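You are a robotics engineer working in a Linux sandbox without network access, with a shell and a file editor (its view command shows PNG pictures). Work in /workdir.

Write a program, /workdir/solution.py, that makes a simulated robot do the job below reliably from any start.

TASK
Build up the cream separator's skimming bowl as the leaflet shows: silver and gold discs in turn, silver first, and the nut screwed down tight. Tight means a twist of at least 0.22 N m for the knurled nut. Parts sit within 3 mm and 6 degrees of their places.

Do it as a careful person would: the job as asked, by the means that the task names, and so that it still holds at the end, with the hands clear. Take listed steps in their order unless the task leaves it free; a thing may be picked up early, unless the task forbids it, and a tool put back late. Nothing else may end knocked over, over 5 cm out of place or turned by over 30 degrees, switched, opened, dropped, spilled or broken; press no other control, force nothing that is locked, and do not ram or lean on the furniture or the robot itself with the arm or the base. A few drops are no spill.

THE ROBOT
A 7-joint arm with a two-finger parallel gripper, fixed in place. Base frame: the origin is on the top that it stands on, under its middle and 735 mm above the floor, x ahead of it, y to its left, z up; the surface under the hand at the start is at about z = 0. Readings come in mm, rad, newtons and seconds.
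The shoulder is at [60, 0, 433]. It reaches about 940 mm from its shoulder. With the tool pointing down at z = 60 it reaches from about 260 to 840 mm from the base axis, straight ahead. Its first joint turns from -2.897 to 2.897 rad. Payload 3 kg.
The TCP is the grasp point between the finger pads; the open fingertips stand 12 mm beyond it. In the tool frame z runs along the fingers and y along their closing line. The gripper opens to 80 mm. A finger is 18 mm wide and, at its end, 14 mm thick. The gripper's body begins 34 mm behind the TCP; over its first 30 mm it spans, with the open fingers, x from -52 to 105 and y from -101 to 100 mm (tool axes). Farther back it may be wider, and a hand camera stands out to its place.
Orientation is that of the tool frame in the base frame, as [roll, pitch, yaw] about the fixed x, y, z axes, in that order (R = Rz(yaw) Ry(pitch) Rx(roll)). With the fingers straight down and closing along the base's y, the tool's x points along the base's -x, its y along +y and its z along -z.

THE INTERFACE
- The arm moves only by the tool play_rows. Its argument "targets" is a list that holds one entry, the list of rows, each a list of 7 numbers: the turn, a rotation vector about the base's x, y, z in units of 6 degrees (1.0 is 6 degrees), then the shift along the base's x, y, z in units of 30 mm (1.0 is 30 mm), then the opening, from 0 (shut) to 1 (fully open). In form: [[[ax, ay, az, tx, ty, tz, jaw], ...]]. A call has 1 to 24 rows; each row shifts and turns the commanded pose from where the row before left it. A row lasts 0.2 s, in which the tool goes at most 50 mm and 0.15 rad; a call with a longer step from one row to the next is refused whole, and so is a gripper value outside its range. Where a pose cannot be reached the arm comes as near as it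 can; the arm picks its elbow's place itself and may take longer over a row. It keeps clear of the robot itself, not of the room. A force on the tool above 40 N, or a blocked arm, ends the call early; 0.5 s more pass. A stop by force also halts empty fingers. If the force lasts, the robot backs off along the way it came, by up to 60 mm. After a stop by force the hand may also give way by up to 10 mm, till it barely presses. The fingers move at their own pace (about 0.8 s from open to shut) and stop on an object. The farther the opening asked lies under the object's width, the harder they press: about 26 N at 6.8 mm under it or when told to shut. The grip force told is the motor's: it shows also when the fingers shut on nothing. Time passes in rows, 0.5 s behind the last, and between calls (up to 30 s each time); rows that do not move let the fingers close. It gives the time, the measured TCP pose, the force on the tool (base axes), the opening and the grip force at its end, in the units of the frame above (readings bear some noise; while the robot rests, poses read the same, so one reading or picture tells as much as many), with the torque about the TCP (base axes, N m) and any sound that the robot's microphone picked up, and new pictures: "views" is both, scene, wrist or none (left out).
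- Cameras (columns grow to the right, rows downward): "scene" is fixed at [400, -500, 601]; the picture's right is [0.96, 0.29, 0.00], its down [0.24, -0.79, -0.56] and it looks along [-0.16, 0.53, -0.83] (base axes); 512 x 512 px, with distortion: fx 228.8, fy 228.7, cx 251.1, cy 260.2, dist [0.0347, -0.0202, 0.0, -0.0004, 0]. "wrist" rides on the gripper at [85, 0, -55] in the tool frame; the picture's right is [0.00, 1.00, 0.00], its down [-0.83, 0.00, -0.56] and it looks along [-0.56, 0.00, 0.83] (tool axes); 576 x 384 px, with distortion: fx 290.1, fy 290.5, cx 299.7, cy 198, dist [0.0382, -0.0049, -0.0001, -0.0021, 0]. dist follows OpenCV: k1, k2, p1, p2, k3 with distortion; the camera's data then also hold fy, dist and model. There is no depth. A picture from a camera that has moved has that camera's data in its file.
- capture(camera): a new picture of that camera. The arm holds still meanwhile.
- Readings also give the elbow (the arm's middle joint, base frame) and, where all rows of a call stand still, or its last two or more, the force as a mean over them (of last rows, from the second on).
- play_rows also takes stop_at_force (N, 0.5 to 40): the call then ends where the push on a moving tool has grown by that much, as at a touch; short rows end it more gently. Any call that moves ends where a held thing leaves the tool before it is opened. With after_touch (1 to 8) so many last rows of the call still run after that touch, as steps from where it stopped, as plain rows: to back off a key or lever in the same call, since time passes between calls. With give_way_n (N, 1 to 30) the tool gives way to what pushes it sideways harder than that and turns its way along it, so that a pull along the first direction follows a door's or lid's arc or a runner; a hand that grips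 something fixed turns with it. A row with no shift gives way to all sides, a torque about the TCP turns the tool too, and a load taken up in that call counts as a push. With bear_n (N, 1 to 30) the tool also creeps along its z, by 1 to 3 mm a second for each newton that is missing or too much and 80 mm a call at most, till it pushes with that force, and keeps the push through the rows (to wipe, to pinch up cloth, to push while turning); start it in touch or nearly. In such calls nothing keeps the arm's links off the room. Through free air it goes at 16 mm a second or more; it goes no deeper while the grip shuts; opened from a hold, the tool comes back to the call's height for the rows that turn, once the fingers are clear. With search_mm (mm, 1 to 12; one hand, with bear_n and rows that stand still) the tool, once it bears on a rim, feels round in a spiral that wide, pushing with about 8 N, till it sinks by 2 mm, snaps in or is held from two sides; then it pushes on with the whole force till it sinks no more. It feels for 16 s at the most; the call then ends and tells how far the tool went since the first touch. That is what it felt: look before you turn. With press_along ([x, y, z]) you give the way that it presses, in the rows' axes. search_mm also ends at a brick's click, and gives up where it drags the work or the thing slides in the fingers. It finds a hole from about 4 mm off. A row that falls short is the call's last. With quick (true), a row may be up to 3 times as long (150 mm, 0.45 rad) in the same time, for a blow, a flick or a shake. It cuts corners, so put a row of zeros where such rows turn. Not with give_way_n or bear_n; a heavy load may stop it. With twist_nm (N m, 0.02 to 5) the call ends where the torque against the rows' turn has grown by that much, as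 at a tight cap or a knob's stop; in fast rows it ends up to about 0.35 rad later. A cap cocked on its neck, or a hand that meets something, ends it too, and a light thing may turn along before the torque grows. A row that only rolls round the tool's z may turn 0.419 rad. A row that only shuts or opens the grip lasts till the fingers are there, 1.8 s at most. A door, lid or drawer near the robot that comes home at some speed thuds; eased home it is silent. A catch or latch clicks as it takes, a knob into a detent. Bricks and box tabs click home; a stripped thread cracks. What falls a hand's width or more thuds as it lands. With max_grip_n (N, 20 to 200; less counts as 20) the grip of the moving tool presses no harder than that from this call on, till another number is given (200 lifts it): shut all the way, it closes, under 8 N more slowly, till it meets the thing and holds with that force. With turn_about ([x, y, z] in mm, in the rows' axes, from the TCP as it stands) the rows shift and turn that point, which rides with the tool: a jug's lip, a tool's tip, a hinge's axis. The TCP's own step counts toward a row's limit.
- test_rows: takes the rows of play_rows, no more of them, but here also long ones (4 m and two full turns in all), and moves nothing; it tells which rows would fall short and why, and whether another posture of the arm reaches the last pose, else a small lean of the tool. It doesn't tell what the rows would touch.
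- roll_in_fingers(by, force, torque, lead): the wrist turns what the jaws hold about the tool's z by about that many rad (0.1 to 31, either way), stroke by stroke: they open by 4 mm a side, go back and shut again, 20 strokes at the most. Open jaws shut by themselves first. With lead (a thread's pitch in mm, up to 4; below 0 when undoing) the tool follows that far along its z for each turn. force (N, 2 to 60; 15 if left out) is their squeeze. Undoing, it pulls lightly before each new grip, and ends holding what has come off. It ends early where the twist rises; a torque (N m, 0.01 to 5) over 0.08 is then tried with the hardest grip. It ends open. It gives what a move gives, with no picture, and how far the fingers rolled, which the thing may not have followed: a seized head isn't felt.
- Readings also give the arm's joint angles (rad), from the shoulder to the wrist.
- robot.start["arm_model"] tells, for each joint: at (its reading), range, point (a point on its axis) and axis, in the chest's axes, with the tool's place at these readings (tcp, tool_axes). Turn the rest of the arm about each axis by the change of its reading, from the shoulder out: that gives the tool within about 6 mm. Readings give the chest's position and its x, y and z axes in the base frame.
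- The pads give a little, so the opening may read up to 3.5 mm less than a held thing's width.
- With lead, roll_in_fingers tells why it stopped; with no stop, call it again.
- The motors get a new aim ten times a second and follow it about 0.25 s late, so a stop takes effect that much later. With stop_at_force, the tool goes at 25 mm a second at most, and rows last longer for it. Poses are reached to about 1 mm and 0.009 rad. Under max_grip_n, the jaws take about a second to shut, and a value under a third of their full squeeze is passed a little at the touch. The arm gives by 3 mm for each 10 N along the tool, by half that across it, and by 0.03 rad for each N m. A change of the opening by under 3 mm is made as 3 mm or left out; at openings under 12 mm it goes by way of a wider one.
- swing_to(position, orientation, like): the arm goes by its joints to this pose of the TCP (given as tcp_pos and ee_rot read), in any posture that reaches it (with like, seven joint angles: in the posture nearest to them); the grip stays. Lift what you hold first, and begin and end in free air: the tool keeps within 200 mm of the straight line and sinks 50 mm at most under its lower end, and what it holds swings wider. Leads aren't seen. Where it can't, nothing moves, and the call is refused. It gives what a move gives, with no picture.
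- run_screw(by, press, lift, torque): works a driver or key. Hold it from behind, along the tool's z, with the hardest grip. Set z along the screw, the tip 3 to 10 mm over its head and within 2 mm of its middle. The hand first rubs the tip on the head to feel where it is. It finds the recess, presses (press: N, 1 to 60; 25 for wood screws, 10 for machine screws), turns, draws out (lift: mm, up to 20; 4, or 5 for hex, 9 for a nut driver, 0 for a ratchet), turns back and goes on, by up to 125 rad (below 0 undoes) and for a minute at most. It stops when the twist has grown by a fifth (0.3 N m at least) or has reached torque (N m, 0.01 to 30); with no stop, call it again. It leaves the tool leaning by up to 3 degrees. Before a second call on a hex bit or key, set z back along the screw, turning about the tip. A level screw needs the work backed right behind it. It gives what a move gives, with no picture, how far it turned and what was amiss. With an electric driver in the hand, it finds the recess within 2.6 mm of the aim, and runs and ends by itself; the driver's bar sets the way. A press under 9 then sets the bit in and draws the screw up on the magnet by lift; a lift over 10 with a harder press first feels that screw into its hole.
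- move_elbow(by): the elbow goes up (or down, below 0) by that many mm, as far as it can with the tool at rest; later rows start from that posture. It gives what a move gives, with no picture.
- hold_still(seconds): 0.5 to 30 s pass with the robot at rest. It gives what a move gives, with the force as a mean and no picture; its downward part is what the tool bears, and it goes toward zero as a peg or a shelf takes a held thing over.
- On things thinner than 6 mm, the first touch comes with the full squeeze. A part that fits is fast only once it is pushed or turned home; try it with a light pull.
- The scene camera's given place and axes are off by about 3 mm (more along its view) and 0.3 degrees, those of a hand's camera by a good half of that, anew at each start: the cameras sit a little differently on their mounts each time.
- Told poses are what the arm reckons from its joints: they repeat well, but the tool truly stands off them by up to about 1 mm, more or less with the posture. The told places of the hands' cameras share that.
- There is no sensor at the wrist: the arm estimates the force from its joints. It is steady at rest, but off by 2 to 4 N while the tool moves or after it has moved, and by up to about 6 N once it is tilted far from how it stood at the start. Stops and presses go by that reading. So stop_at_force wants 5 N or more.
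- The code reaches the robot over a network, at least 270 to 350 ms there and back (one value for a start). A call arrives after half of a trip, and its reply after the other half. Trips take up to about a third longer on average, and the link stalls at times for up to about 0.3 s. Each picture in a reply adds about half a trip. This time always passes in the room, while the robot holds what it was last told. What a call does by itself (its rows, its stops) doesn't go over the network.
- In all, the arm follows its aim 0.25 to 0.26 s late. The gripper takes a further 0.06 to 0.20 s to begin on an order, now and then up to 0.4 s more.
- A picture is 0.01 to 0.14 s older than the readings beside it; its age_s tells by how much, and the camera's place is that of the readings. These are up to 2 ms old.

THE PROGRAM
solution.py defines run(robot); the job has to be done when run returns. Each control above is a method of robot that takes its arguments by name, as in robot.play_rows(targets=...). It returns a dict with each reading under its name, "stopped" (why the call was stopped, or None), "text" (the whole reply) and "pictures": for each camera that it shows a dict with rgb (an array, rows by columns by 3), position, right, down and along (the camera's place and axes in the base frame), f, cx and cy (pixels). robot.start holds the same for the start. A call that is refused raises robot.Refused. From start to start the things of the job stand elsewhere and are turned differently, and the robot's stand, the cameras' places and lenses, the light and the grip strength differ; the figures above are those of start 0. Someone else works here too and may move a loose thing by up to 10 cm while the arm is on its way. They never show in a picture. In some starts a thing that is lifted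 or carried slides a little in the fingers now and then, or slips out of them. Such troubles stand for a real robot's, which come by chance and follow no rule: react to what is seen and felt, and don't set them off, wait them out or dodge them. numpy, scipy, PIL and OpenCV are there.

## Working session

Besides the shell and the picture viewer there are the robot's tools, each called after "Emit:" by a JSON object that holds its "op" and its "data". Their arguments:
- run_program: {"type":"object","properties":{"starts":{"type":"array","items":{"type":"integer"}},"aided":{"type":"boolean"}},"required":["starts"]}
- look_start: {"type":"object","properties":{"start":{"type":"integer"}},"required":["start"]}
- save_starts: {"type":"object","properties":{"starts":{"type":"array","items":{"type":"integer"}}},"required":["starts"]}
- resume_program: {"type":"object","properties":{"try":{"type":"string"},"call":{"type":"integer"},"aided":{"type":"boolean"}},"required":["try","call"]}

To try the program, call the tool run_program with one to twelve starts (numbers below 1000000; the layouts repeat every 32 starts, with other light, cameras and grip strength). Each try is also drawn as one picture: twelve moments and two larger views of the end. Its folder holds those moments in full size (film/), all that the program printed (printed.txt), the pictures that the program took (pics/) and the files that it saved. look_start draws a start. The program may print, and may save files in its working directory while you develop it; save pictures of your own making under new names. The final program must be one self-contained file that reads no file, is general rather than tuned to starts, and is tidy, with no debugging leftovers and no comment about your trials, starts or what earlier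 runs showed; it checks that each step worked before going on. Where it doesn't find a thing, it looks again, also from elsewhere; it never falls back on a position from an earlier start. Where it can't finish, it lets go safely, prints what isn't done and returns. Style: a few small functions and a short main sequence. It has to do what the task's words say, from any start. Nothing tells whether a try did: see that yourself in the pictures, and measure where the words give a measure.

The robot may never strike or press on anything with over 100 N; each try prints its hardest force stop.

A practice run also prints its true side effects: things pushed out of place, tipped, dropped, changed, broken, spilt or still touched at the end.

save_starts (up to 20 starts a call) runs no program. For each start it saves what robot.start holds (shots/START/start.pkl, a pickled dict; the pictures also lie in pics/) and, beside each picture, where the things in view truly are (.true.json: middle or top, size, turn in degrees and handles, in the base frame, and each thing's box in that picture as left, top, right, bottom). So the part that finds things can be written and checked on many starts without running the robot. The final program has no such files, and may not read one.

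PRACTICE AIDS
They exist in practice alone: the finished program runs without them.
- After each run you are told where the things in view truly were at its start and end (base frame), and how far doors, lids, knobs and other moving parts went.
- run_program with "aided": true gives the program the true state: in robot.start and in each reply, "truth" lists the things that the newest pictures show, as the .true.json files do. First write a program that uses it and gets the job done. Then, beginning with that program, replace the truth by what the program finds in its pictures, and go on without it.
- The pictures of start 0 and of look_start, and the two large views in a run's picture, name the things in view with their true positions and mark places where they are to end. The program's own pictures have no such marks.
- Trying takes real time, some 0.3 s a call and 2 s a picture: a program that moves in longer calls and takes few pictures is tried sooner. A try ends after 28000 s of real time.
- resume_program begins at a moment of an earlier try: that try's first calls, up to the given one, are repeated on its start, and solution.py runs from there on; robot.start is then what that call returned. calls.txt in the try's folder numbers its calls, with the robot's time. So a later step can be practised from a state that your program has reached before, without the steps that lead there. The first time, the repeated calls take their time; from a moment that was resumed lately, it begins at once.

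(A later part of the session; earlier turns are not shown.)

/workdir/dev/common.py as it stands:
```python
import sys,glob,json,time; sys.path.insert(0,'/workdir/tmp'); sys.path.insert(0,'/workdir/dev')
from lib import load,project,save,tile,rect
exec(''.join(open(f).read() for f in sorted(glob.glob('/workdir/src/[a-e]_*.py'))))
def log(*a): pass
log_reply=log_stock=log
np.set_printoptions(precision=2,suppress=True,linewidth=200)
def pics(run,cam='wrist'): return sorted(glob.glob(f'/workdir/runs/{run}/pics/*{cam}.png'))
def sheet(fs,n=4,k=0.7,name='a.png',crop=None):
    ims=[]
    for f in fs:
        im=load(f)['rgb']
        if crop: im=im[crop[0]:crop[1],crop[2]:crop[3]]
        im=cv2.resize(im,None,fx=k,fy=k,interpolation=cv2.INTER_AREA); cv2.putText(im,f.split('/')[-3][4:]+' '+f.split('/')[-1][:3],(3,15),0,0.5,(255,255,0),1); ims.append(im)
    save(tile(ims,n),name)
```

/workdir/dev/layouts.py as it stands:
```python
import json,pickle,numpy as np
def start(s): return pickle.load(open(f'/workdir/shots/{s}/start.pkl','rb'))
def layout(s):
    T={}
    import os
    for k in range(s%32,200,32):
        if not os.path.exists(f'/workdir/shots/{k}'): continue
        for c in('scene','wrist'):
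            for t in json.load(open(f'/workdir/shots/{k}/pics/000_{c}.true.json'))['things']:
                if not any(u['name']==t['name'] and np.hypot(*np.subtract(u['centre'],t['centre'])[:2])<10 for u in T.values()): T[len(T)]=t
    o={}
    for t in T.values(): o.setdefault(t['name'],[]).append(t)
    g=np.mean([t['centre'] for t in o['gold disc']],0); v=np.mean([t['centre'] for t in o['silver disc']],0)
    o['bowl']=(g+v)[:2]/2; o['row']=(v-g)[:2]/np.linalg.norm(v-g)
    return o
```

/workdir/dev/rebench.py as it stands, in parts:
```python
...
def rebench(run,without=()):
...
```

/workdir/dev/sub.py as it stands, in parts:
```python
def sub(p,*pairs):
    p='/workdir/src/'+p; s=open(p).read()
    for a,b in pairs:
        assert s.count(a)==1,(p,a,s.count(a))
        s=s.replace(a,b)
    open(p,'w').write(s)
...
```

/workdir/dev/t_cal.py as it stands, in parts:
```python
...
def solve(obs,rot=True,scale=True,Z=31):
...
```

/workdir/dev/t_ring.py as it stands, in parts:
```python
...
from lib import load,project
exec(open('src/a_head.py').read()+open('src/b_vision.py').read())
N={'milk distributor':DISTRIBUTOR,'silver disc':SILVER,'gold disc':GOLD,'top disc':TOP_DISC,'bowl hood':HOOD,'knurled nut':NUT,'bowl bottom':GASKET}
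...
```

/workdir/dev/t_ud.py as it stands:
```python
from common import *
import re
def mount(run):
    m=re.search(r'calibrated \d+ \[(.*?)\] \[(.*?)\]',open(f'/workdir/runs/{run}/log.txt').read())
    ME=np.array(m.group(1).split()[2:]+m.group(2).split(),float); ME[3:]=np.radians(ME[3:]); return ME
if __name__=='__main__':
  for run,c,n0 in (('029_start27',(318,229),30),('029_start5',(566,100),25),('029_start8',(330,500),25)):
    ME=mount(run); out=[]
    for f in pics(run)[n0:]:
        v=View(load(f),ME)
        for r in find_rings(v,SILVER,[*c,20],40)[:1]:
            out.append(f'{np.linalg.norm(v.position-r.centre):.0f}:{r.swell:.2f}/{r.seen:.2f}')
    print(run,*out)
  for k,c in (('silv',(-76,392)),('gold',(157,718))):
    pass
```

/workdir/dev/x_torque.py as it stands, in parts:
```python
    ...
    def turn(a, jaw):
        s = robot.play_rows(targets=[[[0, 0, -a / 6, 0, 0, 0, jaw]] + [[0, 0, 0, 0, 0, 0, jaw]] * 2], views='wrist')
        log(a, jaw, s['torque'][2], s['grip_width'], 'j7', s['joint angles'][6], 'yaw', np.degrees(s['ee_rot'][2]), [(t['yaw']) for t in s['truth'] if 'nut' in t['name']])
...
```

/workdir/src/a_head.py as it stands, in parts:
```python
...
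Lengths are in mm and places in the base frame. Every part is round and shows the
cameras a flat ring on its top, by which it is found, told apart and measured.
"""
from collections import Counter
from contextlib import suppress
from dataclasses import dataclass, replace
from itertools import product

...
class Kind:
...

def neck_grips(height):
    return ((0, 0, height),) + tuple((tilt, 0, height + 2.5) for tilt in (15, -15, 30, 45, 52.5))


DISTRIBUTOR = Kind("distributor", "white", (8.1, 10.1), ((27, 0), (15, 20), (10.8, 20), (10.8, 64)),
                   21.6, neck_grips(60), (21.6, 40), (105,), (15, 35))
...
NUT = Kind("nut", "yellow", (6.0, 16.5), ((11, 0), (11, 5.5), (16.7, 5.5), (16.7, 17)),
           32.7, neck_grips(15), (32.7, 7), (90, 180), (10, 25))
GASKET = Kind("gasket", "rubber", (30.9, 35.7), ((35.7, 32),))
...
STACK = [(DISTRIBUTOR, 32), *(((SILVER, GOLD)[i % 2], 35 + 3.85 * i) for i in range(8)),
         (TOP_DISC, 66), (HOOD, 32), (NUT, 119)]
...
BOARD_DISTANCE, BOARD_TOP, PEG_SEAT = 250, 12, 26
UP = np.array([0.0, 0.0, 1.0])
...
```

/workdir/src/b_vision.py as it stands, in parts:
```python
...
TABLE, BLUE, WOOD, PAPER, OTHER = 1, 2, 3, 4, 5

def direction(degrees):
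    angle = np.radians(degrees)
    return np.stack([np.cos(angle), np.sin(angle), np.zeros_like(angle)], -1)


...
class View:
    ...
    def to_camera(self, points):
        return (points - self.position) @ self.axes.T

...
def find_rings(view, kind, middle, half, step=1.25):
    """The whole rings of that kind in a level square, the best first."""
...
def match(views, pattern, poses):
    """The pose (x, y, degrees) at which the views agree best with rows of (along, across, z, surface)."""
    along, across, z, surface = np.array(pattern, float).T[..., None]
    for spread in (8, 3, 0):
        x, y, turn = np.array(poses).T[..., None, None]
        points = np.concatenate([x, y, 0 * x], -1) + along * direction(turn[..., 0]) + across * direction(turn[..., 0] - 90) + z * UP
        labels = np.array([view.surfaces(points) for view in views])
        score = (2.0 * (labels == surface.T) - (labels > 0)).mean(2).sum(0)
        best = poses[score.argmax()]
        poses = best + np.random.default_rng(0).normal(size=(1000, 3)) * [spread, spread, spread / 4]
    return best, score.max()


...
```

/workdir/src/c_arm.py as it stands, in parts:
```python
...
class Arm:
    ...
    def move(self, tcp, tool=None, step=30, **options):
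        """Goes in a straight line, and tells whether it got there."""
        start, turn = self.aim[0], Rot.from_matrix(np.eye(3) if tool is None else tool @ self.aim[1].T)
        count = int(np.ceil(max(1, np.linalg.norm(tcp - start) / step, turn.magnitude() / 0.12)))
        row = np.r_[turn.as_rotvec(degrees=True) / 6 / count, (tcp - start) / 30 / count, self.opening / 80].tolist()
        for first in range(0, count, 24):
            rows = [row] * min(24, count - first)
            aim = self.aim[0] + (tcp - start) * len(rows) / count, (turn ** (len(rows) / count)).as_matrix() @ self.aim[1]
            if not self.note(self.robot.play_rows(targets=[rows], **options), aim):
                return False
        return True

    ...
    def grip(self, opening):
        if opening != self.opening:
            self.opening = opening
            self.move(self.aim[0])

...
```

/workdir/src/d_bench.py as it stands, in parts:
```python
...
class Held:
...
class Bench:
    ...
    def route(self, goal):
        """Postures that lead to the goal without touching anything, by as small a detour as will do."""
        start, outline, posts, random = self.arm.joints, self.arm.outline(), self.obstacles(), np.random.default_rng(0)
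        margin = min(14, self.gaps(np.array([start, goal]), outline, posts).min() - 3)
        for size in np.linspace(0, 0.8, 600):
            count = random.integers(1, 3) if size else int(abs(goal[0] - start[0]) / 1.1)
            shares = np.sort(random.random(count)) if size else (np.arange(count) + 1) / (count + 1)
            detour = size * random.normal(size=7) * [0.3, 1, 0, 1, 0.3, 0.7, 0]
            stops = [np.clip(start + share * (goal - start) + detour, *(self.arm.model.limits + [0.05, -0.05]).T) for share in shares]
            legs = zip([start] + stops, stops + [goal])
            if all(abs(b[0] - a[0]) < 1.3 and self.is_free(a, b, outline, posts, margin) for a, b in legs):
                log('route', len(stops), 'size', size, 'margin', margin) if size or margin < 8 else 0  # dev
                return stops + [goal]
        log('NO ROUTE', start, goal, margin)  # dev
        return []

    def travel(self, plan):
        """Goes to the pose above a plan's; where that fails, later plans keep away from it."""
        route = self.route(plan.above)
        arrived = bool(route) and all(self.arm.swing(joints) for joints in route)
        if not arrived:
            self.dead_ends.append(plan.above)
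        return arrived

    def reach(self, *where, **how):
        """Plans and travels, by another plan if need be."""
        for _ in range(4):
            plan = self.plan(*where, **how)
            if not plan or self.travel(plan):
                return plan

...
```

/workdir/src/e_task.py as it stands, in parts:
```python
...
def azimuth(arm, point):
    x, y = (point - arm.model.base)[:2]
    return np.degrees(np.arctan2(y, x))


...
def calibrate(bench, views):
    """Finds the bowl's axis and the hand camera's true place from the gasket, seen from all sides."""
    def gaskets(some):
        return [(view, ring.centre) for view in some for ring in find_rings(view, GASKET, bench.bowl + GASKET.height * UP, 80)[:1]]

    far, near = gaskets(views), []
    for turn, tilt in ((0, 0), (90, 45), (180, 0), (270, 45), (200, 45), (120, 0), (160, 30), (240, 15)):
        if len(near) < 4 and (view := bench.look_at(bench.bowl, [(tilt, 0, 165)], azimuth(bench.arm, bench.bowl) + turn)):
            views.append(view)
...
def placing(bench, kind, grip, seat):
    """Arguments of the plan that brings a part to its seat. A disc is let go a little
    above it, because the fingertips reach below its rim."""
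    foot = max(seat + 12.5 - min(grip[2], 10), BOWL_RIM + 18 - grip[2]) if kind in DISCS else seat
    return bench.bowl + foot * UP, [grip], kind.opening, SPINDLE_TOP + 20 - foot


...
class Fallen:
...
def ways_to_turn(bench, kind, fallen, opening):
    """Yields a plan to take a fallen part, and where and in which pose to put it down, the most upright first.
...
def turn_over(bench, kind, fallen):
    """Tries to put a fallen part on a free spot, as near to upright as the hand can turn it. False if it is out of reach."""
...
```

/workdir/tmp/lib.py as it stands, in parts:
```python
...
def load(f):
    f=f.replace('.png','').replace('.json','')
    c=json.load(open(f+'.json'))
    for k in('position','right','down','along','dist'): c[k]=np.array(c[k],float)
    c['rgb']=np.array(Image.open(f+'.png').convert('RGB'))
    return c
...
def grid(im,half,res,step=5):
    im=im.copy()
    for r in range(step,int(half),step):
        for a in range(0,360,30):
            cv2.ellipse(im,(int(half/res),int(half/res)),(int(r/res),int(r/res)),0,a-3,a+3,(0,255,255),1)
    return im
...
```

```bash
cd /workdir; awk '$1>=335 && $1<=365' runs/033_start26/log.txt | cut -c1-260
```

```text
335 . at [364.6, 45.7, 32.2] F[-2.1, -0.2, -0.4] w57.0   [0.18 0.73 0.0 2.31 -0.08 0.89 -0.01]
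335 grasp 57.00 ([0.35 1.62 0.0] 0.84 0.51) (gold disc (361.00 44.00 37.00) 2 (25.00 48.00))
338 . at [364.8, 45.6, 126.7] F[-2.2, -0.1, -1.1] w57.0   [0.17 0.44 0.01 2.43 -0.07 1.06 -0.02]
338 plan [537.33 284.52 61.75] (45 5 5) h 127.50 gap 29.74 spare 0.87 n 42
338 route 1 size 0.02 margin 12.97
340 . at [536.5, 253.8, 157.6] F[-2.2, -0.3, -2.3] w56.7   [0.31 0.61 0.0 1.98 0.77 1.04 0.53]
341 . at [540.7, 280.4, 148.6] F[-1.4, 0.8, 0.0] w56.7   [0.34 0.66 -0.0 1.93 0.88 1.06 0.6]
342 . at [540.2, 280.7, 149.0] F[-1.5, 0.5, -1.1] w56.7   [0.34 0.66 -0.0 1.94 0.88 1.06 0.6]
342 in hand [-1.61 0.91 -10.0] (0.25 0.03) err ([0.14 -0.34 -9.05] 5)
344 . at [542.5, 279.4, 149.2] F[-1.6, 0.4, -2.7] w56.7   [0.34 0.66 -0.01 1.93 0.88 1.06 0.6]
347 . at [542.9, 278.9, 83.5] F[-1.1, -2.1, -1.7] w56.7   [0.33 0.82 0.01 1.86 0.91 1.0 0.54]
349 . at [542.6, 278.9, 74.8] F[-1.8, 1.0, -0.7] w56.7   [0.32 0.84 0.02 1.84 0.91 1.0 0.53]
350 . at [542.7, 279.0, 75.1] F[-2.1, 1.4, -0.7] w56.7   [0.32 0.84 0.02 1.84 0.91 1.0 0.53]
350 in hand [-0.76 -0.37 -2.0] (0.24 -0.57) err ([1.61 -1.18 -1.05] 5)
350 STUCK gold disc at [542.7, 279.0, 75.1] F[-2.1, 1.4, -0.7] w56.7  
```

```bash
cd /workdir; grep -h "stopped in" runs/033_*/log.txt | cut -c1-200 | sed 's/\[[-0-9. ]*\]$//' | head -40; echo; grep -c "passed its limit" runs/02[6]_*/log.txt runs/033_*/log.txt; tail -5 runs/033_start22/printed.txt; ls runs/033_start22
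```

```text
519 . at [230.7, 480.3, 106.6] F[-1.3, 0.6, -1.1] w40.3 stopped in row 6: the force on the tool changed by as much as was asked  
555 . at [229.8, 479.2, 134.6] F[-0.8, -1.7, 0.2] w33.4 stopped in row 6: the force on the tool changed by as much as was asked  
458 . at [329.9, 480.9, 101.7] F[-0.9, 0.5, 1.2] w29.1 stopped in row 6: the force on the tool changed by as much as was asked  
498 . at [330.8, 479.6, 109.6] F[0.4, 0.5, -2.5] w40.2 stopped in row 6: the force on the tool changed by as much as was asked  
532 . at [330.4, 479.8, 133.9] F[-0.7, 0.0, -0.4] w33.3 stopped in row 6: the force on the tool changed by as much as was asked  
450 . at [329.0, 430.5, 101.4] F[-1.6, -1.8, -0.6] w29.5 stopped in row 6: the force on the tool changed by as much as was asked  
474 . at [176.4, 608.4, 161.5] F[-1.2, -1.4, -1.4] w0.0 stopped in row 7: the held thing left the tool  
474 SLIPPED hood at [176.4, 608.4, 161.5] F[-1.2, -1.4, -1.4] w0.0 stopped in row 7: the held thing left the tool 
541 . at [329.1, 429.9, 134.5] F[-0.2, -1.1, 0.7] w33.0 stopped in row 6: the force on the tool changed by as much as was asked  
477 . at [281.0, 380.3, 101.7] F[1.1, 0.0, 1.7] w29.8 stopped in row 6: the force on the tool changed by as much as was asked  
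551 . at [279.4, 379.4, 133.9] F[-1.7, -0.1, 0.6] w32.2 stopped in row 6: the force on the tool changed by as much as was asked  
537 . at [231.9, 481.0, 134.5] F[0.6, -1.2, -0.3] w32.0 stopped in row 6: the force on the tool changed by as much as was asked  
95 . at [230.1, 429.8, 92.4] F[0.3, -1.7, 1.1] w21.0 stopped in row 6: the force on the tool changed by as much as was asked  
254 . at [234.5, 428.4, 59.9] F[2.4, 0.0, -1.2] w57.4 stopped in row 6: the force on the tool passed its limit at 40 N (the readings are from after the stop)  
453 . at [230.4, 429.9, 101.7] F[-0.8, 0.7, 1.8] w29.7 stopped in row 6: the force on the tool changed by as much as was asked  
527 . at [228.9, 430.1, 136.7] F[1.0, -1.3, 0.6] w32.2 stopped in row 6: the force on the tool changed by as much as was asked  
99 . at [539.1, 283.6, 92.9] F[-0.6, -0.9, 1.9] w21.6 stopped in row 6: the force on the tool changed by as much as was asked  
90 . at [327.9, 129.2, 95.0] F[-1.3, -0.3, 3.5] w21.9 stopped in row 6: the force on the tool changed by as much as was asked  
468 . at [329.1, 130.0, 104.5] F[0.0, 0.6, 3.3] w29.7 stopped in row 6: the force on the tool changed by as much as was asked  
510 . at [328.7, 129.7, 109.0] F[-1.0, -0.8, -1.0] w40.1 stopped in row 6: the force on the tool changed by as much as was asked  
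551 . at [329.4, 128.5, 134.3] F[0.1, 1.3, -6.0] w32.2 stopped in row 6: the force on the tool changed by as much as was asked  
94 . at [329.9, 229.3, 92.9] F[-1.6, -0.3, 0.8] w21.8 stopped in row 6: the force on the tool changed by as much as was asked  
448 . at [329.0, 230.3, 101.2] F[-0.8, 0.8, 2.0] w30.0 stopped in row 6: the force on the tool changed by as much as was asked  
486 . at [330.1, 230.1, 106.5] F[0.3, 0.5, -0.6] w39.6 stopped in row 6: the force on the tool changed by as much as was asked  
518 . at [330.6, 230.2, 134.5] F[-1.4, 0.4, 3.1] w32.0 stopped in row 6: the force on the tool changed by as much as was asked  
472 . at [467.1, -0.5, 104.0] F[-0.9, -1.3, 2.5] w29.0 stopped in row 6: the force on the tool changed by as much as was asked  
556 . at [127.2, -188.7, 112.0] F[0.1, 1.5, -2.9] w0.0 stopped in row 7: the held thing left the tool  
556 SLIPPED nut at [127.2, -188.7, 112.0] F[0.1, 1.5, -2.9] w0.0 stopped in row 7: the held thing left the tool 
1011 . at [196.5, -144.4, 28.4] F[-1.0, -0.9, 1.3] w51.0 stopped in row 6: the force on the tool changed by as much as was asked  
1011 TAKEN at [196.5, -144.4, 28.4] F[-1.0, -0.9, 1.3] w51.0 stopped in row 6: the force on the tool changed by as much as was asked  
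94 . at [330.9, 480.3, 92.6] F[-0.8, -1.3, 1.5] w22.0 stopped in row 6: the force on the tool changed by as much as was asked  
528 . at [331.9, 481.0, 134.4] F[-1.3, -3.3, 1.7] w33.0 stopped in row 6: the force on the tool changed by as much as was asked  
84 . at [268.4, 749.6, 110.2] F[0.9, 0.9, -1.6] w0.0 stopped in row 4: the held thing left the tool  
84 SLIPPED distributor at [268.4, 749.6, 110.2] F[0.9, 0.9, -1.6] w0.0 stopped in row 4: the held thing left the tool 
118 . at [330.2, 329.4, 93.7] F[0.0, 0.7, -0.1] w21.8 stopped in row 6: the force on the tool changed by as much as was asked  
477 . at [330.7, 329.0, 101.4] F[1.5, 0.1, 0.2] w29.4 stopped in row 6: the force on the tool changed by as much as was asked  
539 . at [439.4, 375.3, 86.1] F[0.6, 0.3, -1.7] w7.0 stopped in row 6: the held thing left the tool  
539 SLIPPED nut at [439.4, 375.3, 86.1] F[0.6, 0.3, -1.7] w7.0 stopped in row 6: the held thing left the tool 
709 . at [330.9, 328.8, 134.0] F[-0.8, -1.6, 0.9] w33.3 stopped in row 6: the force on the tool changed by as much as was asked  

runs/026_start0/log.txt:0
runs/026_start15/log.txt:1
runs/026_start2/log.txt:0
runs/026_start22/log.txt:1
runs/026_start25/log.txt:1
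runs/026_start26/log.txt:0
runs/026_start27/log.txt:0
runs/026_start3/log.txt:0
runs/026_start31/log.txt:1
runs/026_start4/log.txt:0
runs/026_start5/log.txt:0
runs/026_start9/log.txt:1
runs/033_start10/log.txt:0
runs/033_start11/log.txt:0
runs/033_start12/log.txt:0
runs/033_start13/log.txt:0
runs/033_start14/log.txt:0
runs/033_start22/log.txt:1
runs/033_start26/log.txt:0
runs/033_start27/log.txt:0
runs/033_start3/log.txt:0
runs/033_start5/log.txt:0
runs/033_start6/log.txt:0
runs/033_start7/log.txt:0
The bowl is built up and its nut is tight.
end t 702.9
calls.txt
film
film.png
log.txt
pics
printed.txt
solution.py
```

```bash
cd /workdir; grep -n "STUCK" -A14 runs/033_start26/log.txt | cut -c1-220; cat dev/ev.sh
```

```text
296:350 STUCK gold disc at [542.7, 279.0, 75.1] F[-2.1, 1.4, -0.7] w56.7  
297-369 . at [543.3, 276.3, 64.5] F[-3.6, 1.3, 2.4] w56.7  ['the tool went since the first touch: [0.1, -2.8, -2.2]'] [0.3 0.87 0.03 1.82 0.9 1.0 0.52]
298-370 . at [543.3, 276.3, 64.5] F[-3.1, 1.9, 1.9] w56.7   [0.3 0.87 0.03 1.82 0.9 1.0 0.52]
299-370 in hand [0.0 0.0 0.0] None err ([2.09 -0.46 1.61] 3)
300-372 . at [543.3, 276.3, 64.4] F[-2.9, 1.3, -3.2] w69.9   [0.3 0.87 0.03 1.82 0.9 1.0 0.53]
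301-374 . at [542.4, 275.9, 168.9] F[-1.5, 0.2, -1.2] w69.9   [0.3 0.62 0.02 1.95 0.85 1.08 0.63]
302-374 plan [537.33 284.52 0.0] (0 0 170) h 172.50 gap 46.88 spare 0.85 n 87
303-376 . at [537.1, 285.0, 169.8] F[-1.3, -0.2, 0.4] w69.9   [0.54 0.47 0.0 2.19 0.0 0.48 0.67]
304-378 . at [537.2, 284.8, 169.7] F[-1.2, -0.3, 0.5] w69.9   [0.53 0.47 0.0 2.19 0.0 0.48 0.67]
305-378 on spindle gold disc ([-0.45 -1.07 3.0] 0.48 0.26) (gold disc (538.00 282.00 65.00) 0 (54.00 75.00))
306-378 plan [537.33 284.52 65.6] (45 5 5) h 105.00 gap 16.18 spare 0.93 n 42
307-378 plan [537.33 284.52 66.6] (37.50 8 4) h 97.50 gap 18.09 spare 0.87 n 42
308-378 plan [537.33 284.52 63.6] (37.50 9 7) h 97.50 gap 17.85 spare 0.87 n 42
309-378 plan [537.33 284.52 65.6] (30 14 5) h 112.50 gap 27.26 spare 0.92 n 45
310-378 plan [537.33 284.52 60.6] (45 5 14) h 97.50 gap 17.28 spare 0.88 n 42
#!/bin/bash
# usage: ev.sh RUN  -> events per start
for d in /workdir/runs/$1_*; do echo "== $(basename $d) $(cat $d/printed.txt | tr '\n' ' ' | cut -c1-150)"; grep "SLIPPED\|LANDED\|STUCK\|REFUSED\|NO ROUTE\|NOT THERE\|leant\|on spindle .*None\|in hand .*None err\|CANDIDATE\|FALLEN\|WAY\|TAKEN\|PUT\|RESULT\|passed its limit" $d/log.txt | cut -c1-${2:-200}; done
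```

```bash
cd /workdir; for d in runs/02[1-9]_* runs/033_*; do grep -H -B3 "passed its limit" $d/log.txt | grep -v "in hand" | cut -c1-150 | tail -3; done 2>/dev/null | head -70
```

```text
runs/026_start15/log.txt-429 . at [555.5, 138.2, 31.3] F[0.1, 0.5, 0.6] w44.5   [0.26 0.77 0.01 2.2 -0.02 0.18 -0.5]
runs/026_start15/log.txt-430 . at [555.4, 138.2, 31.4] F[-0.1, 0.5, 0.7] w44.5   [0.26 0.77 0.01 2.2 -0.02 0.18 -0.5]
runs/026_start15/log.txt:432 . at [555.6, 138.0, 32.4] F[-1.9, 0.6, 1.0] w28.9 stopped in row 1: the force on the tool passed its limit at 40 N (the r
runs/026_start22/log.txt-376 . at [192.2, 139.5, 127.6] F[1.3, 0.7, 0.9] w72.4   [0.73 0.21 0.01 2.89 0.2 0.7 0.02]
runs/026_start22/log.txt-376 again gold disc [184.03 135.12 46.0] [183.96 135.28 46.0] 1.00 0.15 True (gold disc (185.00 135.00 36.00) 0 (26.00 46.00)
runs/026_start22/log.txt:382 . at [191.6, 139.7, 32.7] F[2.1, 0.8, -0.2] w72.4 stopped in row 20: the force on the tool passed its limit at 40 N (the 
runs/026_start25/log.txt-460 . at [329.8, 481.7, 217.5] F[-1.1, 1.9, 0.8] w40.6   [1.0 0.35 0.06 2.21 -0.04 0.58 -0.61]
runs/026_start25/log.txt-461 . at [330.0, 480.9, 217.9] F[-1.2, 1.3, 0.8] w40.6   [1.0 0.35 0.06 2.22 -0.04 0.58 -0.61]
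runs/026_start25/log.txt:467 . at [329.2, 480.4, 105.2] F[-0.5, 1.3, -0.7] w40.6 stopped in row 24: the force on the tool passed its limit at 40 N (th
runs/026_start31/log.txt-429 . at [422.1, 229.6, 31.1] F[-0.1, -0.1, 1.4] w44.2   [0.56 0.69 0.0 2.47 -0.03 -0.02 -0.59]
runs/026_start31/log.txt-430 . at [422.2, 229.7, 31.4] F[-0.1, 0.0, 1.4] w44.2   [0.56 0.69 0.0 2.47 -0.03 -0.02 -0.59]
runs/026_start31/log.txt:431 . at [422.5, 229.6, 32.4] F[-0.1, -0.1, 5.9] w31.9 stopped in row 1: the force on the tool passed its limit at 40 N (the 
runs/026_start9/log.txt-422 . at [420.7, 172.7, 30.9] F[0.6, 0.7, 0.5] w44.4   [0.44 0.68 0.0 2.55 -0.02 -0.09 -0.45]
runs/026_start9/log.txt-424 . at [420.7, 172.7, 31.0] F[0.6, 1.0, 0.4] w44.4   [0.44 0.68 0.0 2.55 -0.02 -0.09 -0.45]
runs/026_start9/log.txt:425 . at [421.0, 172.7, 31.7] F[0.2, 2.2, 2.9] w30.0 stopped in row 1: the force on the tool passed its limit at 40 N (the rea
runs/033_start22/log.txt-247 . at [234.1, 428.6, 149.2] F[2.2, 0.7, -1.4] w57.4   [0.94 0.49 0.03 2.26 0.92 0.96 0.46]
runs/033_start22/log.txt-251 . at [234.5, 428.2, 67.7] F[1.0, 1.3, 2.2] w57.4   [0.92 0.71 0.07 2.16 0.98 0.87 0.36]
runs/033_start22/log.txt:254 . at [234.5, 428.4, 59.9] F[2.4, 0.0, -1.2] w57.4 stopped in row 6: the force on the tool passed its limit at 40 N (the r
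```

```bash
cd /workdir; grep "SLIPPED\|LANDED\|CANDIDATE\|FALLEN\|WAY\|TAKEN\|PUT\|fixtures" runs/033_start5/log.txt | cut -c1-190 | head -40; ls dev; cat dev/x_drops.py
```

```text
15 fixtures [466.95 5.24 0.0] 45.09 (630.27 -140.43 42.82) [[-0.71 0.71 -0.0 -746.99]] [276.95 -714.76 50.0]
24 fixtures [465.83 5.5 0.0] 44.82 (629.77 -141.18 42.30) [[-0.7 0.71 -0.0 -749.47]] [275.83 -714.5 50.0]
66 CANDIDATE gold disc [772.33 141.32 0.0] 0 0 0.00
496 LANDED (((574.00 -93.00 38.00) 0 (0.00 76.00)))
556 SLIPPED nut at [127.2, -188.7, 112.0] F[0.1, 1.5, -2.9] w0.0 stopped in row 7: the held thing left the tool 
560 LANDED (((197.00 -150.00 16.00) 147 (-3.00 35.00)))
564 CANDIDATE nut [189.78 -153.18 16.7] 90 352 0.51
578 FALLEN nut [198.78 -152.18 7.0] 0 0 0.32 (knurled nut (197.00 -150.00 16.00) 147 (-3.00 35.00))
592 CANDIDATE nut [196.4 -146.73 16.7] 90 320 0.56
609 FALLEN nut [198.4 -151.73 7.0] 0 0 0.34 (knurled nut (197.00 -150.00 16.00) 147 (-3.00 35.00))
622 CANDIDATE nut [195.97 -148.1 16.7] 90 320 0.56
638 FALLEN nut [198.97 -151.1 7.0] 0 0 0.31 (knurled nut (197.00 -150.00 16.00) 147 (-3.00 35.00))
653 CANDIDATE nut [671.1 119.4 10.0] 180 0 0.04
659 CANDIDATE nut [772.7 185.21 16.7] 90 336 0.00
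665 CANDIDATE nut [200.25 -141.22 16.7] 90 272 0.38
684 FALLEN nut [193.25 -144.22 16.7] 90 304 0.50 (knurled nut (197.00 -150.00 16.00) 147 (-3.00 35.00))
698 CANDIDATE nut [195.64 -150.86 7.0] 0 0 0.52
714 FALLEN nut [191.64 -145.86 16.7] 90 320 0.53 (knurled nut (197.00 -150.00 16.00) 147 (-3.00 35.00))
727 CANDIDATE nut [691.61 131.76 16.7] 90 32 0.04
732 CANDIDATE nut [692.96 136.59 16.7] 90 320 0.12
742 CANDIDATE nut [195.17 -153.4 16.7] 90 144 0.59
756 FALLEN nut [198.17 -151.4 7.0] 0 0 0.33 (knurled nut (197.00 -150.00 16.00) 147 (-3.00 35.00))
772 CANDIDATE nut [196.06 -144.45 16.7] 90 288 0.35
787 FALLEN nut [198.06 -151.45 7.0] 0 0 0.31 (knurled nut (197.00 -150.00 16.00) 147 (-3.00 35.00))
801 CANDIDATE nut [380.17 -184.55 10.0] 180 0 0.01
807 CANDIDATE nut [193.66 -149.95 16.7] 90 336 0.49
823 FALLEN nut [197.66 -151.95 7.0] 0 0 0.32 (knurled nut (197.00 -150.00 16.00) 147 (-3.00 35.00))
837 CANDIDATE nut [673.86 116.76 16.7] 90 320 0.13
843 CANDIDATE nut [695.71 142.23 10.0] 180 0 0.09
851 CANDIDATE nut [28.48 -13.86 7.0] 0 0 0.00
857 CANDIDATE nut [195.97 -152.05 10.0] 180 0 0.57
872 FALLEN nut [198.97 -151.05 7.0] 0 0 0.32 (knurled nut (197.00 -150.00 16.00) 147 (-3.00 35.00))
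886 CANDIDATE nut [482.96 -25.65 10.0] 180 0 0.00
898 CANDIDATE nut [712.26 161.67 10.0] 180 0 0.04
909 CANDIDATE nut [198.97 -147.25 7.0] 0 0 0.04
917 CANDIDATE nut [195.94 -157.72 16.7] 90 48 0.19
923 CANDIDATE nut [703.23 105.05 7.0] 0 0 0.00
930 CANDIDATE nut [197.43 -151.85 7.0] 0 0 0.45
946 FALLEN nut [198.43 -151.85 7.0] 0 0 0.32 (knurled nut (197.00 -150.00 16.00) 147 (-3.00 35.00))
961 CANDIDATE nut [670.73 118.65 10.0] 180 0 0.04
arm0.py
common.py
dr.py
ev.sh
feas.py
ih.sh
kin.py
layouts.py
look.py
rebench.py
sub.py
t_27.py
t_cal.py
t_col.py
t_col2.py
t_ev.py
t_fall.py
t_far.py
t_feas.py
t_fp.py
t_h.py
t_lay.py
t_lf.py
t_lie.py
t_prof.py
t_ring.py
t_ring2.py
t_seat.py
t_ud.py
t_way.py
x1.py
x_disc.py
x_drop.py
x_drops.py
x_topple.py
x_torque.py
x_trim.py

def drop(bench, kind, seat, rng):
    arm = bench.arm
    plan = bench.plan(*placing(bench, kind, arm.held.grip, seat))
    route = bench.route(plan.above)
    goal = arm.model.forward(route[0][None])[0][0]
    arm.swing(arm.joints + rng.uniform(0, 0.8) * (route[0] - arm.joints))
    d = (goal - arm.tcp) / np.linalg.norm(goal - arm.tcp) * rng.uniform(0, 12) / 30
    rows = [[0, 0, 0, *d, 0]] + [[0, 0, 0, *d, kind.opening / 80]] * 3
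    arm.held, arm.opening = None, kind.opening
    arm.note(arm.robot.play_rows(targets=[np.array(rows).tolist()]))
    log('SLIPPED (test)', kind.name, arm.reply)
    arm.rise_to(CLEAR); take_stock(bench, arm.look())
    log('LANDED', [(t['centre'], t['tilt']) for t in robot_truth(arm) if kind.name in t['name'] and (kind not in DISCS or t['tilt'] or t['centre'][2] != 36)])

def get(bench, kind, seat):
    for _ in range(5):
        search(bench, [bench.arm.tcp])
        with suppress(Slipped):
            if pick_up(bench, kind, seat): return
        bench.arm.rise_to(CLEAR); take_stock(bench, bench.arm.look())
    raise Trouble('no pick')

def run(robot):
    arm = Arm(robot); bench = survey(arm, list(STACK)); out = []
    rng = np.random.default_rng(int(abs(arm.joints).sum() * 1e4) + SEED)
    for kind in KINDS:
        seat = dict(STACK)[kind]
        bench.todo[:] = [(kind, seat)] * (4 if kind in DISCS else 1)
        try:
            get(bench, kind, seat)
            for n in range(COUNT):
                drop(bench, kind, seat, rng)
                if kind in DISCS and len(bench.todo) > 1:
                    search(bench, [arm.tcp])
                    for p in bench.parts:
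                        if p.kind is kind and p.foot[2] > 5 and len(bench.todo) > 1 and any(o.kind is kind and o.foot[2] < 5 for o in bench.parts):
                            bench.posts += p.cylinders(); bench.parts = [o for o in bench.parts if o is not p]; bench.todo.pop()
                get(bench, kind, seat)
                out.append(kind.name[:3] + '+'); log('RESULT ok')
            spot = bench.free_spots()[-1]
            set_down(bench, spot + (10 if kind in DISCS else 0) * UP, [arm.held.grip], kind.opening, HOVER)
            take_stock(bench, arm.look())
        except (Trouble, Slipped) as e:
            out.append(kind.name[:3] + '-'); log('RESULT fail', str(e))
            withdraw(arm); break
    print(*out)
SEED, COUNT, KINDS = 0, 2, (HOOD, NUT, TOP_DISC, DISTRIBUTOR)

def robot_truth(arm): return arm.robot.capture(camera='scene').get('truth') or arm.truth
```

```bash
cd /workdir/dev; python look.py 033_start5:560:580:197:-150; awk '$1>=548 && $1<=561' ../runs/033_start5/log.txt | cut -c1-200; grep "stock" ../runs/033_start5/log.txt | cut -c1-700; cat rebench.py
```

```text
033_start5:560:580:197:-150 4
548 . at [127.5, -188.8, 26.5] F[-0.1, 1.8, -1.1] w48.0   [-1.35 0.68 0.02 2.62 0.28 0.62 -0.04]
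550 . at [127.3, -189.1, 19.0] F[1.0, 1.5, -1.1] w48.0   [-1.35 0.71 0.02 2.61 0.28 0.61 -0.04]
551 . at [127.3, -189.1, 19.0] F[1.0, 1.5, -1.1] w48.0   [-1.35 0.71 0.02 2.61 0.28 0.61 -0.04]
553 . at [127.3, -189.1, 19.0] F[1.1, 1.4, -1.1] w32.5   [-1.35 0.71 0.02 2.61 0.28 0.61 -0.04]
554 . at [127.3, -189.1, 19.0] F[1.1, 1.4, -1.1] w32.5   [-1.35 0.71 0.02 2.61 0.28 0.61 -0.04]
554 grasp 32.50 ([0.81 0.02 0.0] 0.94 0.05) (knurled nut (127.00 -188.00 9.00) 0 (0.00 17.00))
556 . at [127.2, -188.7, 112.0] F[0.1, 1.5, -2.9] w0.0 stopped in row 7: the held thing left the tool  [-1.31 0.35 -0.02 2.76 0.24 0.82 0.0]
556 SLIPPED nut at [127.2, -188.7, 112.0] F[0.1, 1.5, -2.9] w0.0 stopped in row 7: the held thing left the tool 
558 . at [127.1, -188.6, 111.9] F[-0.1, 1.4, -2.7] w48.0   [-1.31 0.35 -0.02 2.76 0.24 0.82 0.0]
559 . at [127.1, -188.7, 170.0] F[0.8, 2.4, -2.8] w48.0   [-1.29 0.12 -0.05 2.82 0.2 0.99 0.05]
560 . at [127.1, -188.8, 169.7] F[0.7, 2.4, -2.7] w48.0   [-1.29 0.12 -0.05 2.81 0.2 0.99 0.05]
560 LANDED (((197.00 -150.00 16.00) 147 (-3.00 35.00)))
560 plan [127.1 -188.8 0.0] (25 54 300) h 105.00 gap 99.66 spare 0.20 n 75
72 stock ((gold [290.73 -241.11]) (gold [354.39 -177.56]) (gold [290.69 -113.68]) (top  [286.2 64.24]) (gold [226.99 -177.57]) (nut [127.31 -189.14]) (silv [644.95 239.92]) (silv [581.25 176.27]) (hood [623.78 -18.86]) (dist [457.19 148.46]) (silv [644.89 112.34]) (silv [707.46 175.98]))
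exec(open('/workdir/dev/look.py').read().split("if __name__")[0].replace('from common import *',"exec(open('/workdir/dev/common.py').read())"))
from layouts import start
class Rb: pass
def nums(s): return np.array(re.findall(r'-?\d+\.?\d*',s),float)
def rebench(run,without=()):
    r=Rb(); r.start=start(int(run.split('start')[1])%32); arm=Arm(r); L=open(f'/workdir/runs/{run}/log.txt').read()
    fx=re.findall(r'fixtures (.*)',L)[-1]; n=nums(fx); g=globals(); keep={k:g[k] for k in('find_row','find_leaflet','find_wall','find_tin')}
    g['find_row']=lambda v:((n[0],n[1],n[3]),1); g['find_leaflet']=lambda *a:(tuple(n[4:7]),1); g['find_wall']=lambda *a:450; g['find_tin']=lambda *a:(n[11:14] if len(n)>12 else None)
    b=Bench(arm,[],list(STACK)); g.update(keep); b.solids[0]=n[7:11][None]
    b.bowl[:2]=nums(re.search(r'calibrated \d+ \[(.*?)\]',L).group(1))[:2]; arm.mount_error=mount(run)
    K={k.name[:4]:k for k,_ in STACK}
    for name,xy in re.findall(r'\((\w+) +\[(.*?)\]\)',re.search(r'stock (.*)',L).group(1)):
        k=K[name.ljust(4)] if name.ljust(4) in K else K[name]; p=Part(k,np.r_[nums(xy),26*(k in DISCS)+k.height])
        if k in DISCS: b.posts+=[(*p.top[:2],10,47),(*p.top[:2],14.5,36)]
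        if k not in without: b.parts.append(p)
    return b
```

View /workdir/tmp/a.png

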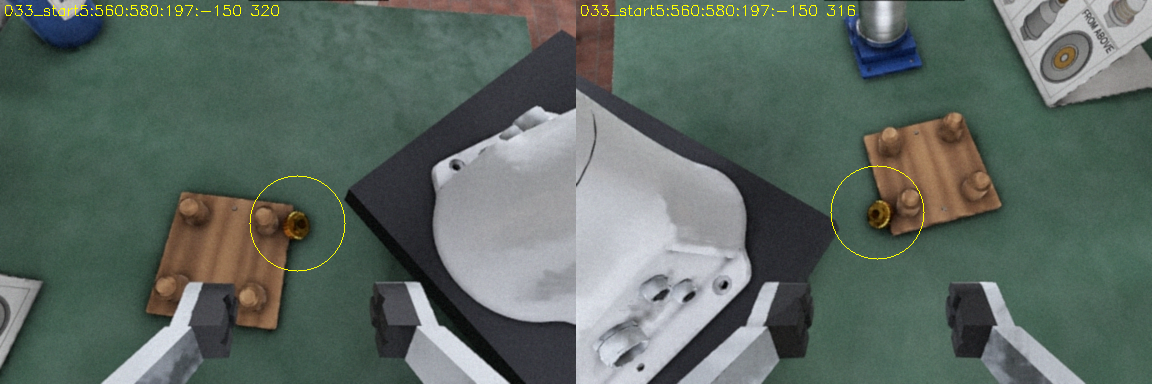

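```bash
cd /workdir/dev; cat > t_cock.py <<'EOF'
exec(open('/workdir/dev/rebench.py').read())
b=rebench('033_start5',without=[k for k,_ in STACK])
L=[]
log=lambda *a: L.append(a)
for mid in ([198.8,-152.2,7],[193.3,-144.2,16.7]):
  for up in (0,5,10,14):
    f=Fallen(np.array(mid)+up*UP,0,0)
    w=next(ways_to_turn(b,NUT,f,50.7),None)
    print(mid,up,w and (w[0].grip,w[0].tcp.round(),w[0].tool[:,1].round(2),w[1].round()))
EOF
python t_cock.py
```

```text
[198.8, -152.2, 7] 0 None
[198.8, -152.2, 7] 5 None
[198.8, -152.2, 7] 10 ((20, np.float64(2.7361611466053497), np.float64(14.517540966287267)), array([ 200., -155.,   25.]), array([0.97, 0.26, 0.  ]), array([391., 184.,   0.]))
[198.8, -152.2, 7] 14 ((30, np.float64(3.9999999999999996), np.float64(13.92820323027551)), array([ 202., -155.,   28.]), array([0.61, 0.79, 0.  ]), array([391., 184.,   0.]))
[193.3, -144.2, 16.7] 0 None
[193.3, -144.2, 16.7] 5 ((30, np.float64(3.9999999999999996), np.float64(13.92820323027551)), array([ 197., -146.,   29.]), array([0.38, 0.92, 0.  ]), array([391., 184.,   0.]))
[193.3, -144.2, 16.7] 10 ((30, np.float64(3.9999999999999996), np.float64(13.92820323027551)), array([ 197., -146.,   34.]), array([0.38, 0.92, 0.  ]), array([391., 184.,   0.]))
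[193.3, -144.2, 16.7] 14 ((30, np.float64(3.9999999999999996), np.float64(13.92820323027551)), array([ 195., -148.,   38.]), array([0.92, 0.38, 0.  ]), array([391., 184.,   0.]))
```

```bash
cd /workdir; cat dev/sub.py; cat src/[a-e]_*.py | grep -v '# dev$' > tmp/f.py; wc tmp/f.py; awk 'length>120{print NR": "length}' tmp/f.py | wc -l;  awk 'length>120{print NR": "$0}' tmp/f.py; python -m pyflakes tmp/f.py 2>&1 | head
```

```text
def sub(p,*pairs):
    p='/workdir/src/'+p; s=open(p).read()
    for a,b in pairs:
        assert s.count(a)==1,(p,a,s.count(a))
        s=s.replace(a,b)
    open(p,'w').write(s)
def between(p,start,end,new):
    p='/workdir/src/'+p; s=open(p).read()
    a=s.index(start); b=s.index(end,a+1) if end else len(s)
    open(p,'w').write(s[:a]+new+s[b:])
 1018  6613 50269 tmp/f.py
20
45:               57.3, ((45, 5, 5), (37.5, 8, 4), (37.5, 9, 7), (30, 14, 5), (45, 5, 14), (52.5, 4, 13.5)), (57.3, 0), (180,), (55, 62))
214:     rows, values = [np.c_[np.zeros((7, 2)), np.diag(1 / np.array([1.7, 1.7, 2.5, 0.003, 0.003, 0.003, 0.7]))]], [np.zeros(7)]
230:         points = np.concatenate([x, y, 0 * x], -1) + along * direction(turn[..., 0]) + across * direction(turn[..., 0] - 90) + z * UP
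244:     pattern += [(s * BOARD_DISTANCE + a, c, BOARD_TOP, WOOD) for s in (-1, 1) for d in (-62, -30, 30, 62) for a, c in ((d, 0), (0, d))]
253:     pattern = [(a, s * d, max(s * d, 0) * 2, PAPER if s > 0 else TABLE) for a in range(-200, 201, 40) for s in (-1, 1) for d in (3, 12)]
332:             step = np.linalg.solve(jacobian @ jacobian.transpose(0, 2, 1) + 1e-4 * np.eye(7), jacobian @ error[..., None])[..., 0]
367:             aim = self.aim[0] + (tcp - start) * len(rows) / count, (turn ** (len(rows) / count)).as_matrix() @ self.aim[1]
464:         rims = [(radius - 7) * direction(np.arange(0, 360, 36.0)) + [ahead, 0, z - height] for radius, z in self.kind.profile]
589:             stops = [np.clip(start + share * (goal - start) + detour, *(self.arm.model.limits + [0.05, -0.05]).T) for share in shares]
682:         return [(view, ring.centre) for view in some for ring in find_rings(view, GASKET, bench.bowl + GASKET.height * UP, 80)[:1]]
686:         if len(near) < 4 and (view := bench.look_at(bench.bowl, [(tilt, 0, 165)], azimuth(bench.arm, bench.bowl) + turn)):
753:         arm.held = Held(part.kind, grip, arm.width, part.foot, view.to_camera(top), replace(ring, centre=view.to_camera(ring.centre)))
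830:     """How far above its seat a part is on the spindle, if it is there. What seems amiss is looked at from other sides."""
864:     """The grip that has a handle at that height near the fingertips, which may touch the table under an upright part."""
885:     cells, mask = (rays * sight[2] / rays[..., 2:] - sight)[..., :2] / step + half, np.zeros((2 * half + 1,) * 2, np.float32)
900:             score = sum(cv2.filter2D(values, -1, mask, borderType=cv2.BORDER_CONSTANT) for values, mask in zip(maps, masks))
901:             found.append((score.max(), Fallen(grid.reshape(-1, 3)[score.argmax()], lean, heading, score.max() / np.sum(masks))))
923:     """Tries to put a fallen part on a free spot, as near to upright as the hand can turn it. False if it is out of reach."""
926:     take, spot, put = next((way for way in ways_to_turn(bench, kind, fallen, opening) if bench.travel(way[0])), [None] * 3)
959:             if fallen.fit < 0.3 or not (turn_over(bench, kind, fallen) or turn_over(bench, kind, replace(fallen, lean=0))):
python3.13: No module named pyflakes
```

```bash
cd /workdir; f=$(ls shots/5/pics/*scene*.true.json); python - "$f" <<'EOF'
import json,sys
d=json.load(open(sys.argv[1]))
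d=d if isinstance(d,list) else d.get('things',d)
for t in d:
    if 'disc' not in t['name']: print({k:v for k,v in t.items() if k!='box'})
EOF
```

```text
{'name': 'milk distributor', 'centre': [456.0, 149.0, 32.0], 'size': [54.0, 51.0, 64.0], 'yaw': -116.0, 'tilt': 0, 'foot_top_z': [0.0, 64.0]}
{'name': 'bowl hood', 'centre': [623.0, -18.0, 38.0], 'size': [71.0, 71.0, 76.0], 'yaw': 111.0, 'tilt': 0, 'foot_top_z': [0.0, 76.0]}
{'name': 'knurled nut', 'centre': [126.0, -188.0, 9.0], 'size': [34.0, 32.0, 17.0], 'yaw': -96.0, 'tilt': 0, 'foot_top_z': [0.0, 17.0]}
{'name': 'bowl bottom', 'centre': [467.0, 0.0, 66.0], 'size': [80.0, 80.0, 116.0], 'yaw': -135.0, 'tilt': 0, 'foot_top_z': [8.0, 124.0]}
{'name': 'skimming bowl leaflet', 'centre': [696.0, -213.0, 133.0], 'size': [420.0, 193.0, 265.0], 'yaw': -137.0, 'tilt': 0, 'foot_top_z': [0.0, 265.0]}
```

```bash
cd /workdir; cat > tmp/ed.py <<'EOF'
exec(open('dev/sub.py').read())
sub('a_head.py',
('''cameras a flat ring on its top, by which it is found, told apart and measured.
''','''cameras a flat ring on its top, by which it is found, told apart and measured.

The robot maps the bench, then carries part after part onto the spindle and looks
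at each on its seat. What is moved or slips is found again, and stood up if it has
fallen over. Last, the nut is rolled down till it resists with the twist asked for.
'''),
('''def neck_grips(height):
''','''def neck_grips(height):
    """From straight above if there is room, else with the hand tilted."""
'''),
('''DISTRIBUTOR = Kind(''','''DISC_GRIPS = ((45, 5, 5), (37.5, 8, 4), (37.5, 9, 7), (30, 14, 5),  # on a peg
              (45, 5, 14), (52.5, 4, 13.5))                         # on the table
DISTRIBUTOR = Kind('''),
('''              57.3, ((45, 5, 5), (37.5, 8, 4), (37.5, 9, 7), (30, 14, 5), (45, 5, 14), (52.5, 4, 13.5)), (57.3, 0), (180,), (55, 62))''',
 '''              57.3, DISC_GRIPS, (57.3, 0), (180,), (55, 62))'''))
sub('b_vision.py',
('''def direction(degrees):
''','''def direction(degrees):
    """Level unit vectors."""
'''),
('''    rows, values = [np.c_[np.zeros((7, 2)), np.diag(1 / np.array([1.7, 1.7, 2.5, 0.003, 0.003, 0.003, 0.7]))]], [np.zeros(7)]
''','''    doubt = np.array([1.7, 1.7, 2.5, 0.003, 0.003, 0.003, 0.7])     # shift, turn, the gasket's height
    rows, values = [np.c_[np.zeros((7, 2)), np.diag(1 / doubt)]], [np.zeros(7)]
'''),
('''        x, y, turn = np.array(poses).T[..., None, None]
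        points = np.concatenate([x, y, 0 * x], -1) + along * direction(turn[..., 0]) + across * direction(turn[..., 0] - 90) + z * UP
''','''        x, y, turn = np.array(poses).T[..., None]
        points = np.stack([x, y, 0 * x], -1) + along * direction(turn) + across * direction(turn - 90) + z * UP
'''),
('''    pattern += [(s * BOARD_DISTANCE + a, c, BOARD_TOP, WOOD) for s in (-1, 1) for d in (-62, -30, 30, 62) for a, c in ((d, 0), (0, d))]
''','''    pattern += [(s * BOARD_DISTANCE + a, c, BOARD_TOP, WOOD)
                for s in (-1, 1) for d in (-62, -30, 30, 62) for a, c in ((d, 0), (0, d))]
'''),
('''    pattern = [(a, s * d, max(s * d, 0) * 2, PAPER if s > 0 else TABLE) for a in range(-200, 201, 40) for s in (-1, 1) for d in (3, 12)]
''','''    pattern = [(a, s * d, max(s * d, 0) * 2, PAPER if s > 0 else TABLE)
               for a in range(-200, 201, 40) for s in (-1, 1) for d in (3, 12)]
'''))
sub('c_arm.py',
('''            step = np.linalg.solve(jacobian @ jacobian.transpose(0, 2, 1) + 1e-4 * np.eye(7), jacobian @ error[..., None])[..., 0]
''','''            damped = jacobian @ jacobian.transpose(0, 2, 1) + 1e-4 * np.eye(7)
            step = np.linalg.solve(damped, jacobian @ error[..., None])[..., 0]
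'''),
('''            rows = [row] * min(24, count - first)
            aim = self.aim[0] + (tcp - start) * len(rows) / count, (turn ** (len(rows) / count)).as_matrix() @ self.aim[1]
''','''            rows = [row] * min(24, count - first)
            share = len(rows) / count
            aim = self.aim[0] + share * (tcp - start), (turn ** share).as_matrix() @ self.aim[1]
'''))
sub('d_bench.py',
('''        rims = [(radius - 7) * direction(np.arange(0, 360, 36.0)) + [ahead, 0, z - height] for radius, z in self.kind.profile]
''','''        spokes = direction(np.arange(0, 360, 36.0))
        rims = [(radius - 7) * spokes + [ahead, 0, z - height] for radius, z in self.kind.profile]
'''),
('''            stops = [np.clip(start + share * (goal - start) + detour, *(self.arm.model.limits + [0.05, -0.05]).T) for share in shares]
''','''            stops = [np.clip(start + share * (goal - start) + detour, *limits.T) for share in shares]
'''),
('''        for size in np.linspace(0, 0.8, 600):
''','''        limits = self.arm.model.limits + [0.05, -0.05]
        for size in np.linspace(0, 0.8, 600):
'''))
sub('e_task.py',
('''    def gaskets(some):
        return [(view, ring.centre) for view in some for ring in find_rings(view, GASKET, bench.bowl + GASKET.height * UP, 80)[:1]]

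    far, near = gaskets(views), []
''','''    def gaskets(some):
        return [(view, ring.centre) for view in some for ring in find_rings(view, GASKET, guess, 80)[:1]]

    guess, outward = bench.bowl + GASKET.height * UP, azimuth(bench.arm, bench.bowl)
    far, near = gaskets(views), []
'''),
('''[(tilt, 0, 165)], azimuth(bench.arm, bench.bowl) + turn)):''','''[(tilt, 0, 165)], outward + turn)):'''),
('''        arm.held = Held(part.kind, grip, arm.width, part.foot, view.to_camera(top), replace(ring, centre=view.to_camera(ring.centre)))
''','''        ring.centre = view.to_camera(ring.centre)
        arm.held = Held(part.kind, grip, arm.width, part.foot, view.to_camera(top), ring)
'''),
('''max(seat + 12.5 - min(grip[2], 10)''','''max(seat + 13.5 - min(grip[2], 10)'''),
('''    """How far above its seat a part is on the spindle, if it is there. What seems amiss is looked at from other sides."""''',
 '''    """How far above its seat a part is on the spindle, if at all. What seems amiss is looked at from other sides."""'''),
('''    """The grip that has a handle at that height near the fingertips, which may touch the table under an upright part."""''',
 '''    """The grip that has a handle at that height near the fingertips; beside an upright part they may meet the table."""'''),
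('''    cells, mask = (rays * sight[2] / rays[..., 2:] - sight)[..., :2] / step + half, np.zeros((2 * half + 1,) * 2, np.float32)
''','''    cells = (rays * sight[2] / rays[..., 2:] - sight)[..., :2] / step + half
    mask = np.zeros((2 * half + 1,) * 2, np.float32)
'''),
('''            score = sum(cv2.filter2D(values, -1, mask, borderType=cv2.BORDER_CONSTANT) for values, mask in zip(maps, masks))
            found.append((score.max(), Fallen(grid.reshape(-1, 3)[score.argmax()], lean, heading, score.max() / np.sum(masks))))
''','''            score = sum(cv2.filter2D(values, -1, mask, borderType=cv2.BORDER_CONSTANT)
                        for values, mask in zip(maps, masks))
            place = grid.reshape(-1, 3)[score.argmax()]
            found.append((score.max(), Fallen(place, lean, heading, score.max() / np.sum(masks))))
'''),
('''    """Tries to put a fallen part on a free spot, as near to upright as the hand can turn it. False if it is out of reach."""''',
 '''    """Tries to put a fallen part on a free spot, as near to upright as the hand can turn it. False if out of reach."""'''),
('''    take, spot, put = next((way for way in ways_to_turn(bench, kind, fallen, opening) if bench.travel(way[0])), [None] * 3)
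''','''    ways = (way for way in ways_to_turn(bench, kind, fallen, opening) if bench.travel(way[0]))
    take, spot, put = next(ways, (None, None, None))
'''),
('''        with suppress(Slipped):
            if fallen.fit < 0.3 or not (turn_over(bench, kind, fallen) or turn_over(bench, kind, replace(fallen, lean=0))):
''','''        poses = [replace(fallen, middle=fallen.middle + rise * UP, lean=lean)     # it may rest on a board's edge
                 for rise in (0, BOARD_TOP - 2) for lean in (fallen.lean, 0)]
        with suppress(Slipped):
            if fallen.fit < 0.3 or not any(turn_over(bench, kind, pose) for pose in poses):
'''))
EOF
python tmp/ed.py; ./build.sh; cat src/[a-e]_*.py | grep -v '# dev$' | awk 'length>120{print NR": "length": "$0}'; grep -n "dev$" src/[a-e]_*.py | grep -v "^\S* *log" | cut -c1-160
```

```text
1098 solution.py
src/d_bench.py:91:        self.leaflet_pose = x, y, turn; log('leaflet', x, y, turn)  # dev
src/e_task.py:430:    finish_log(arm)  # dev
```

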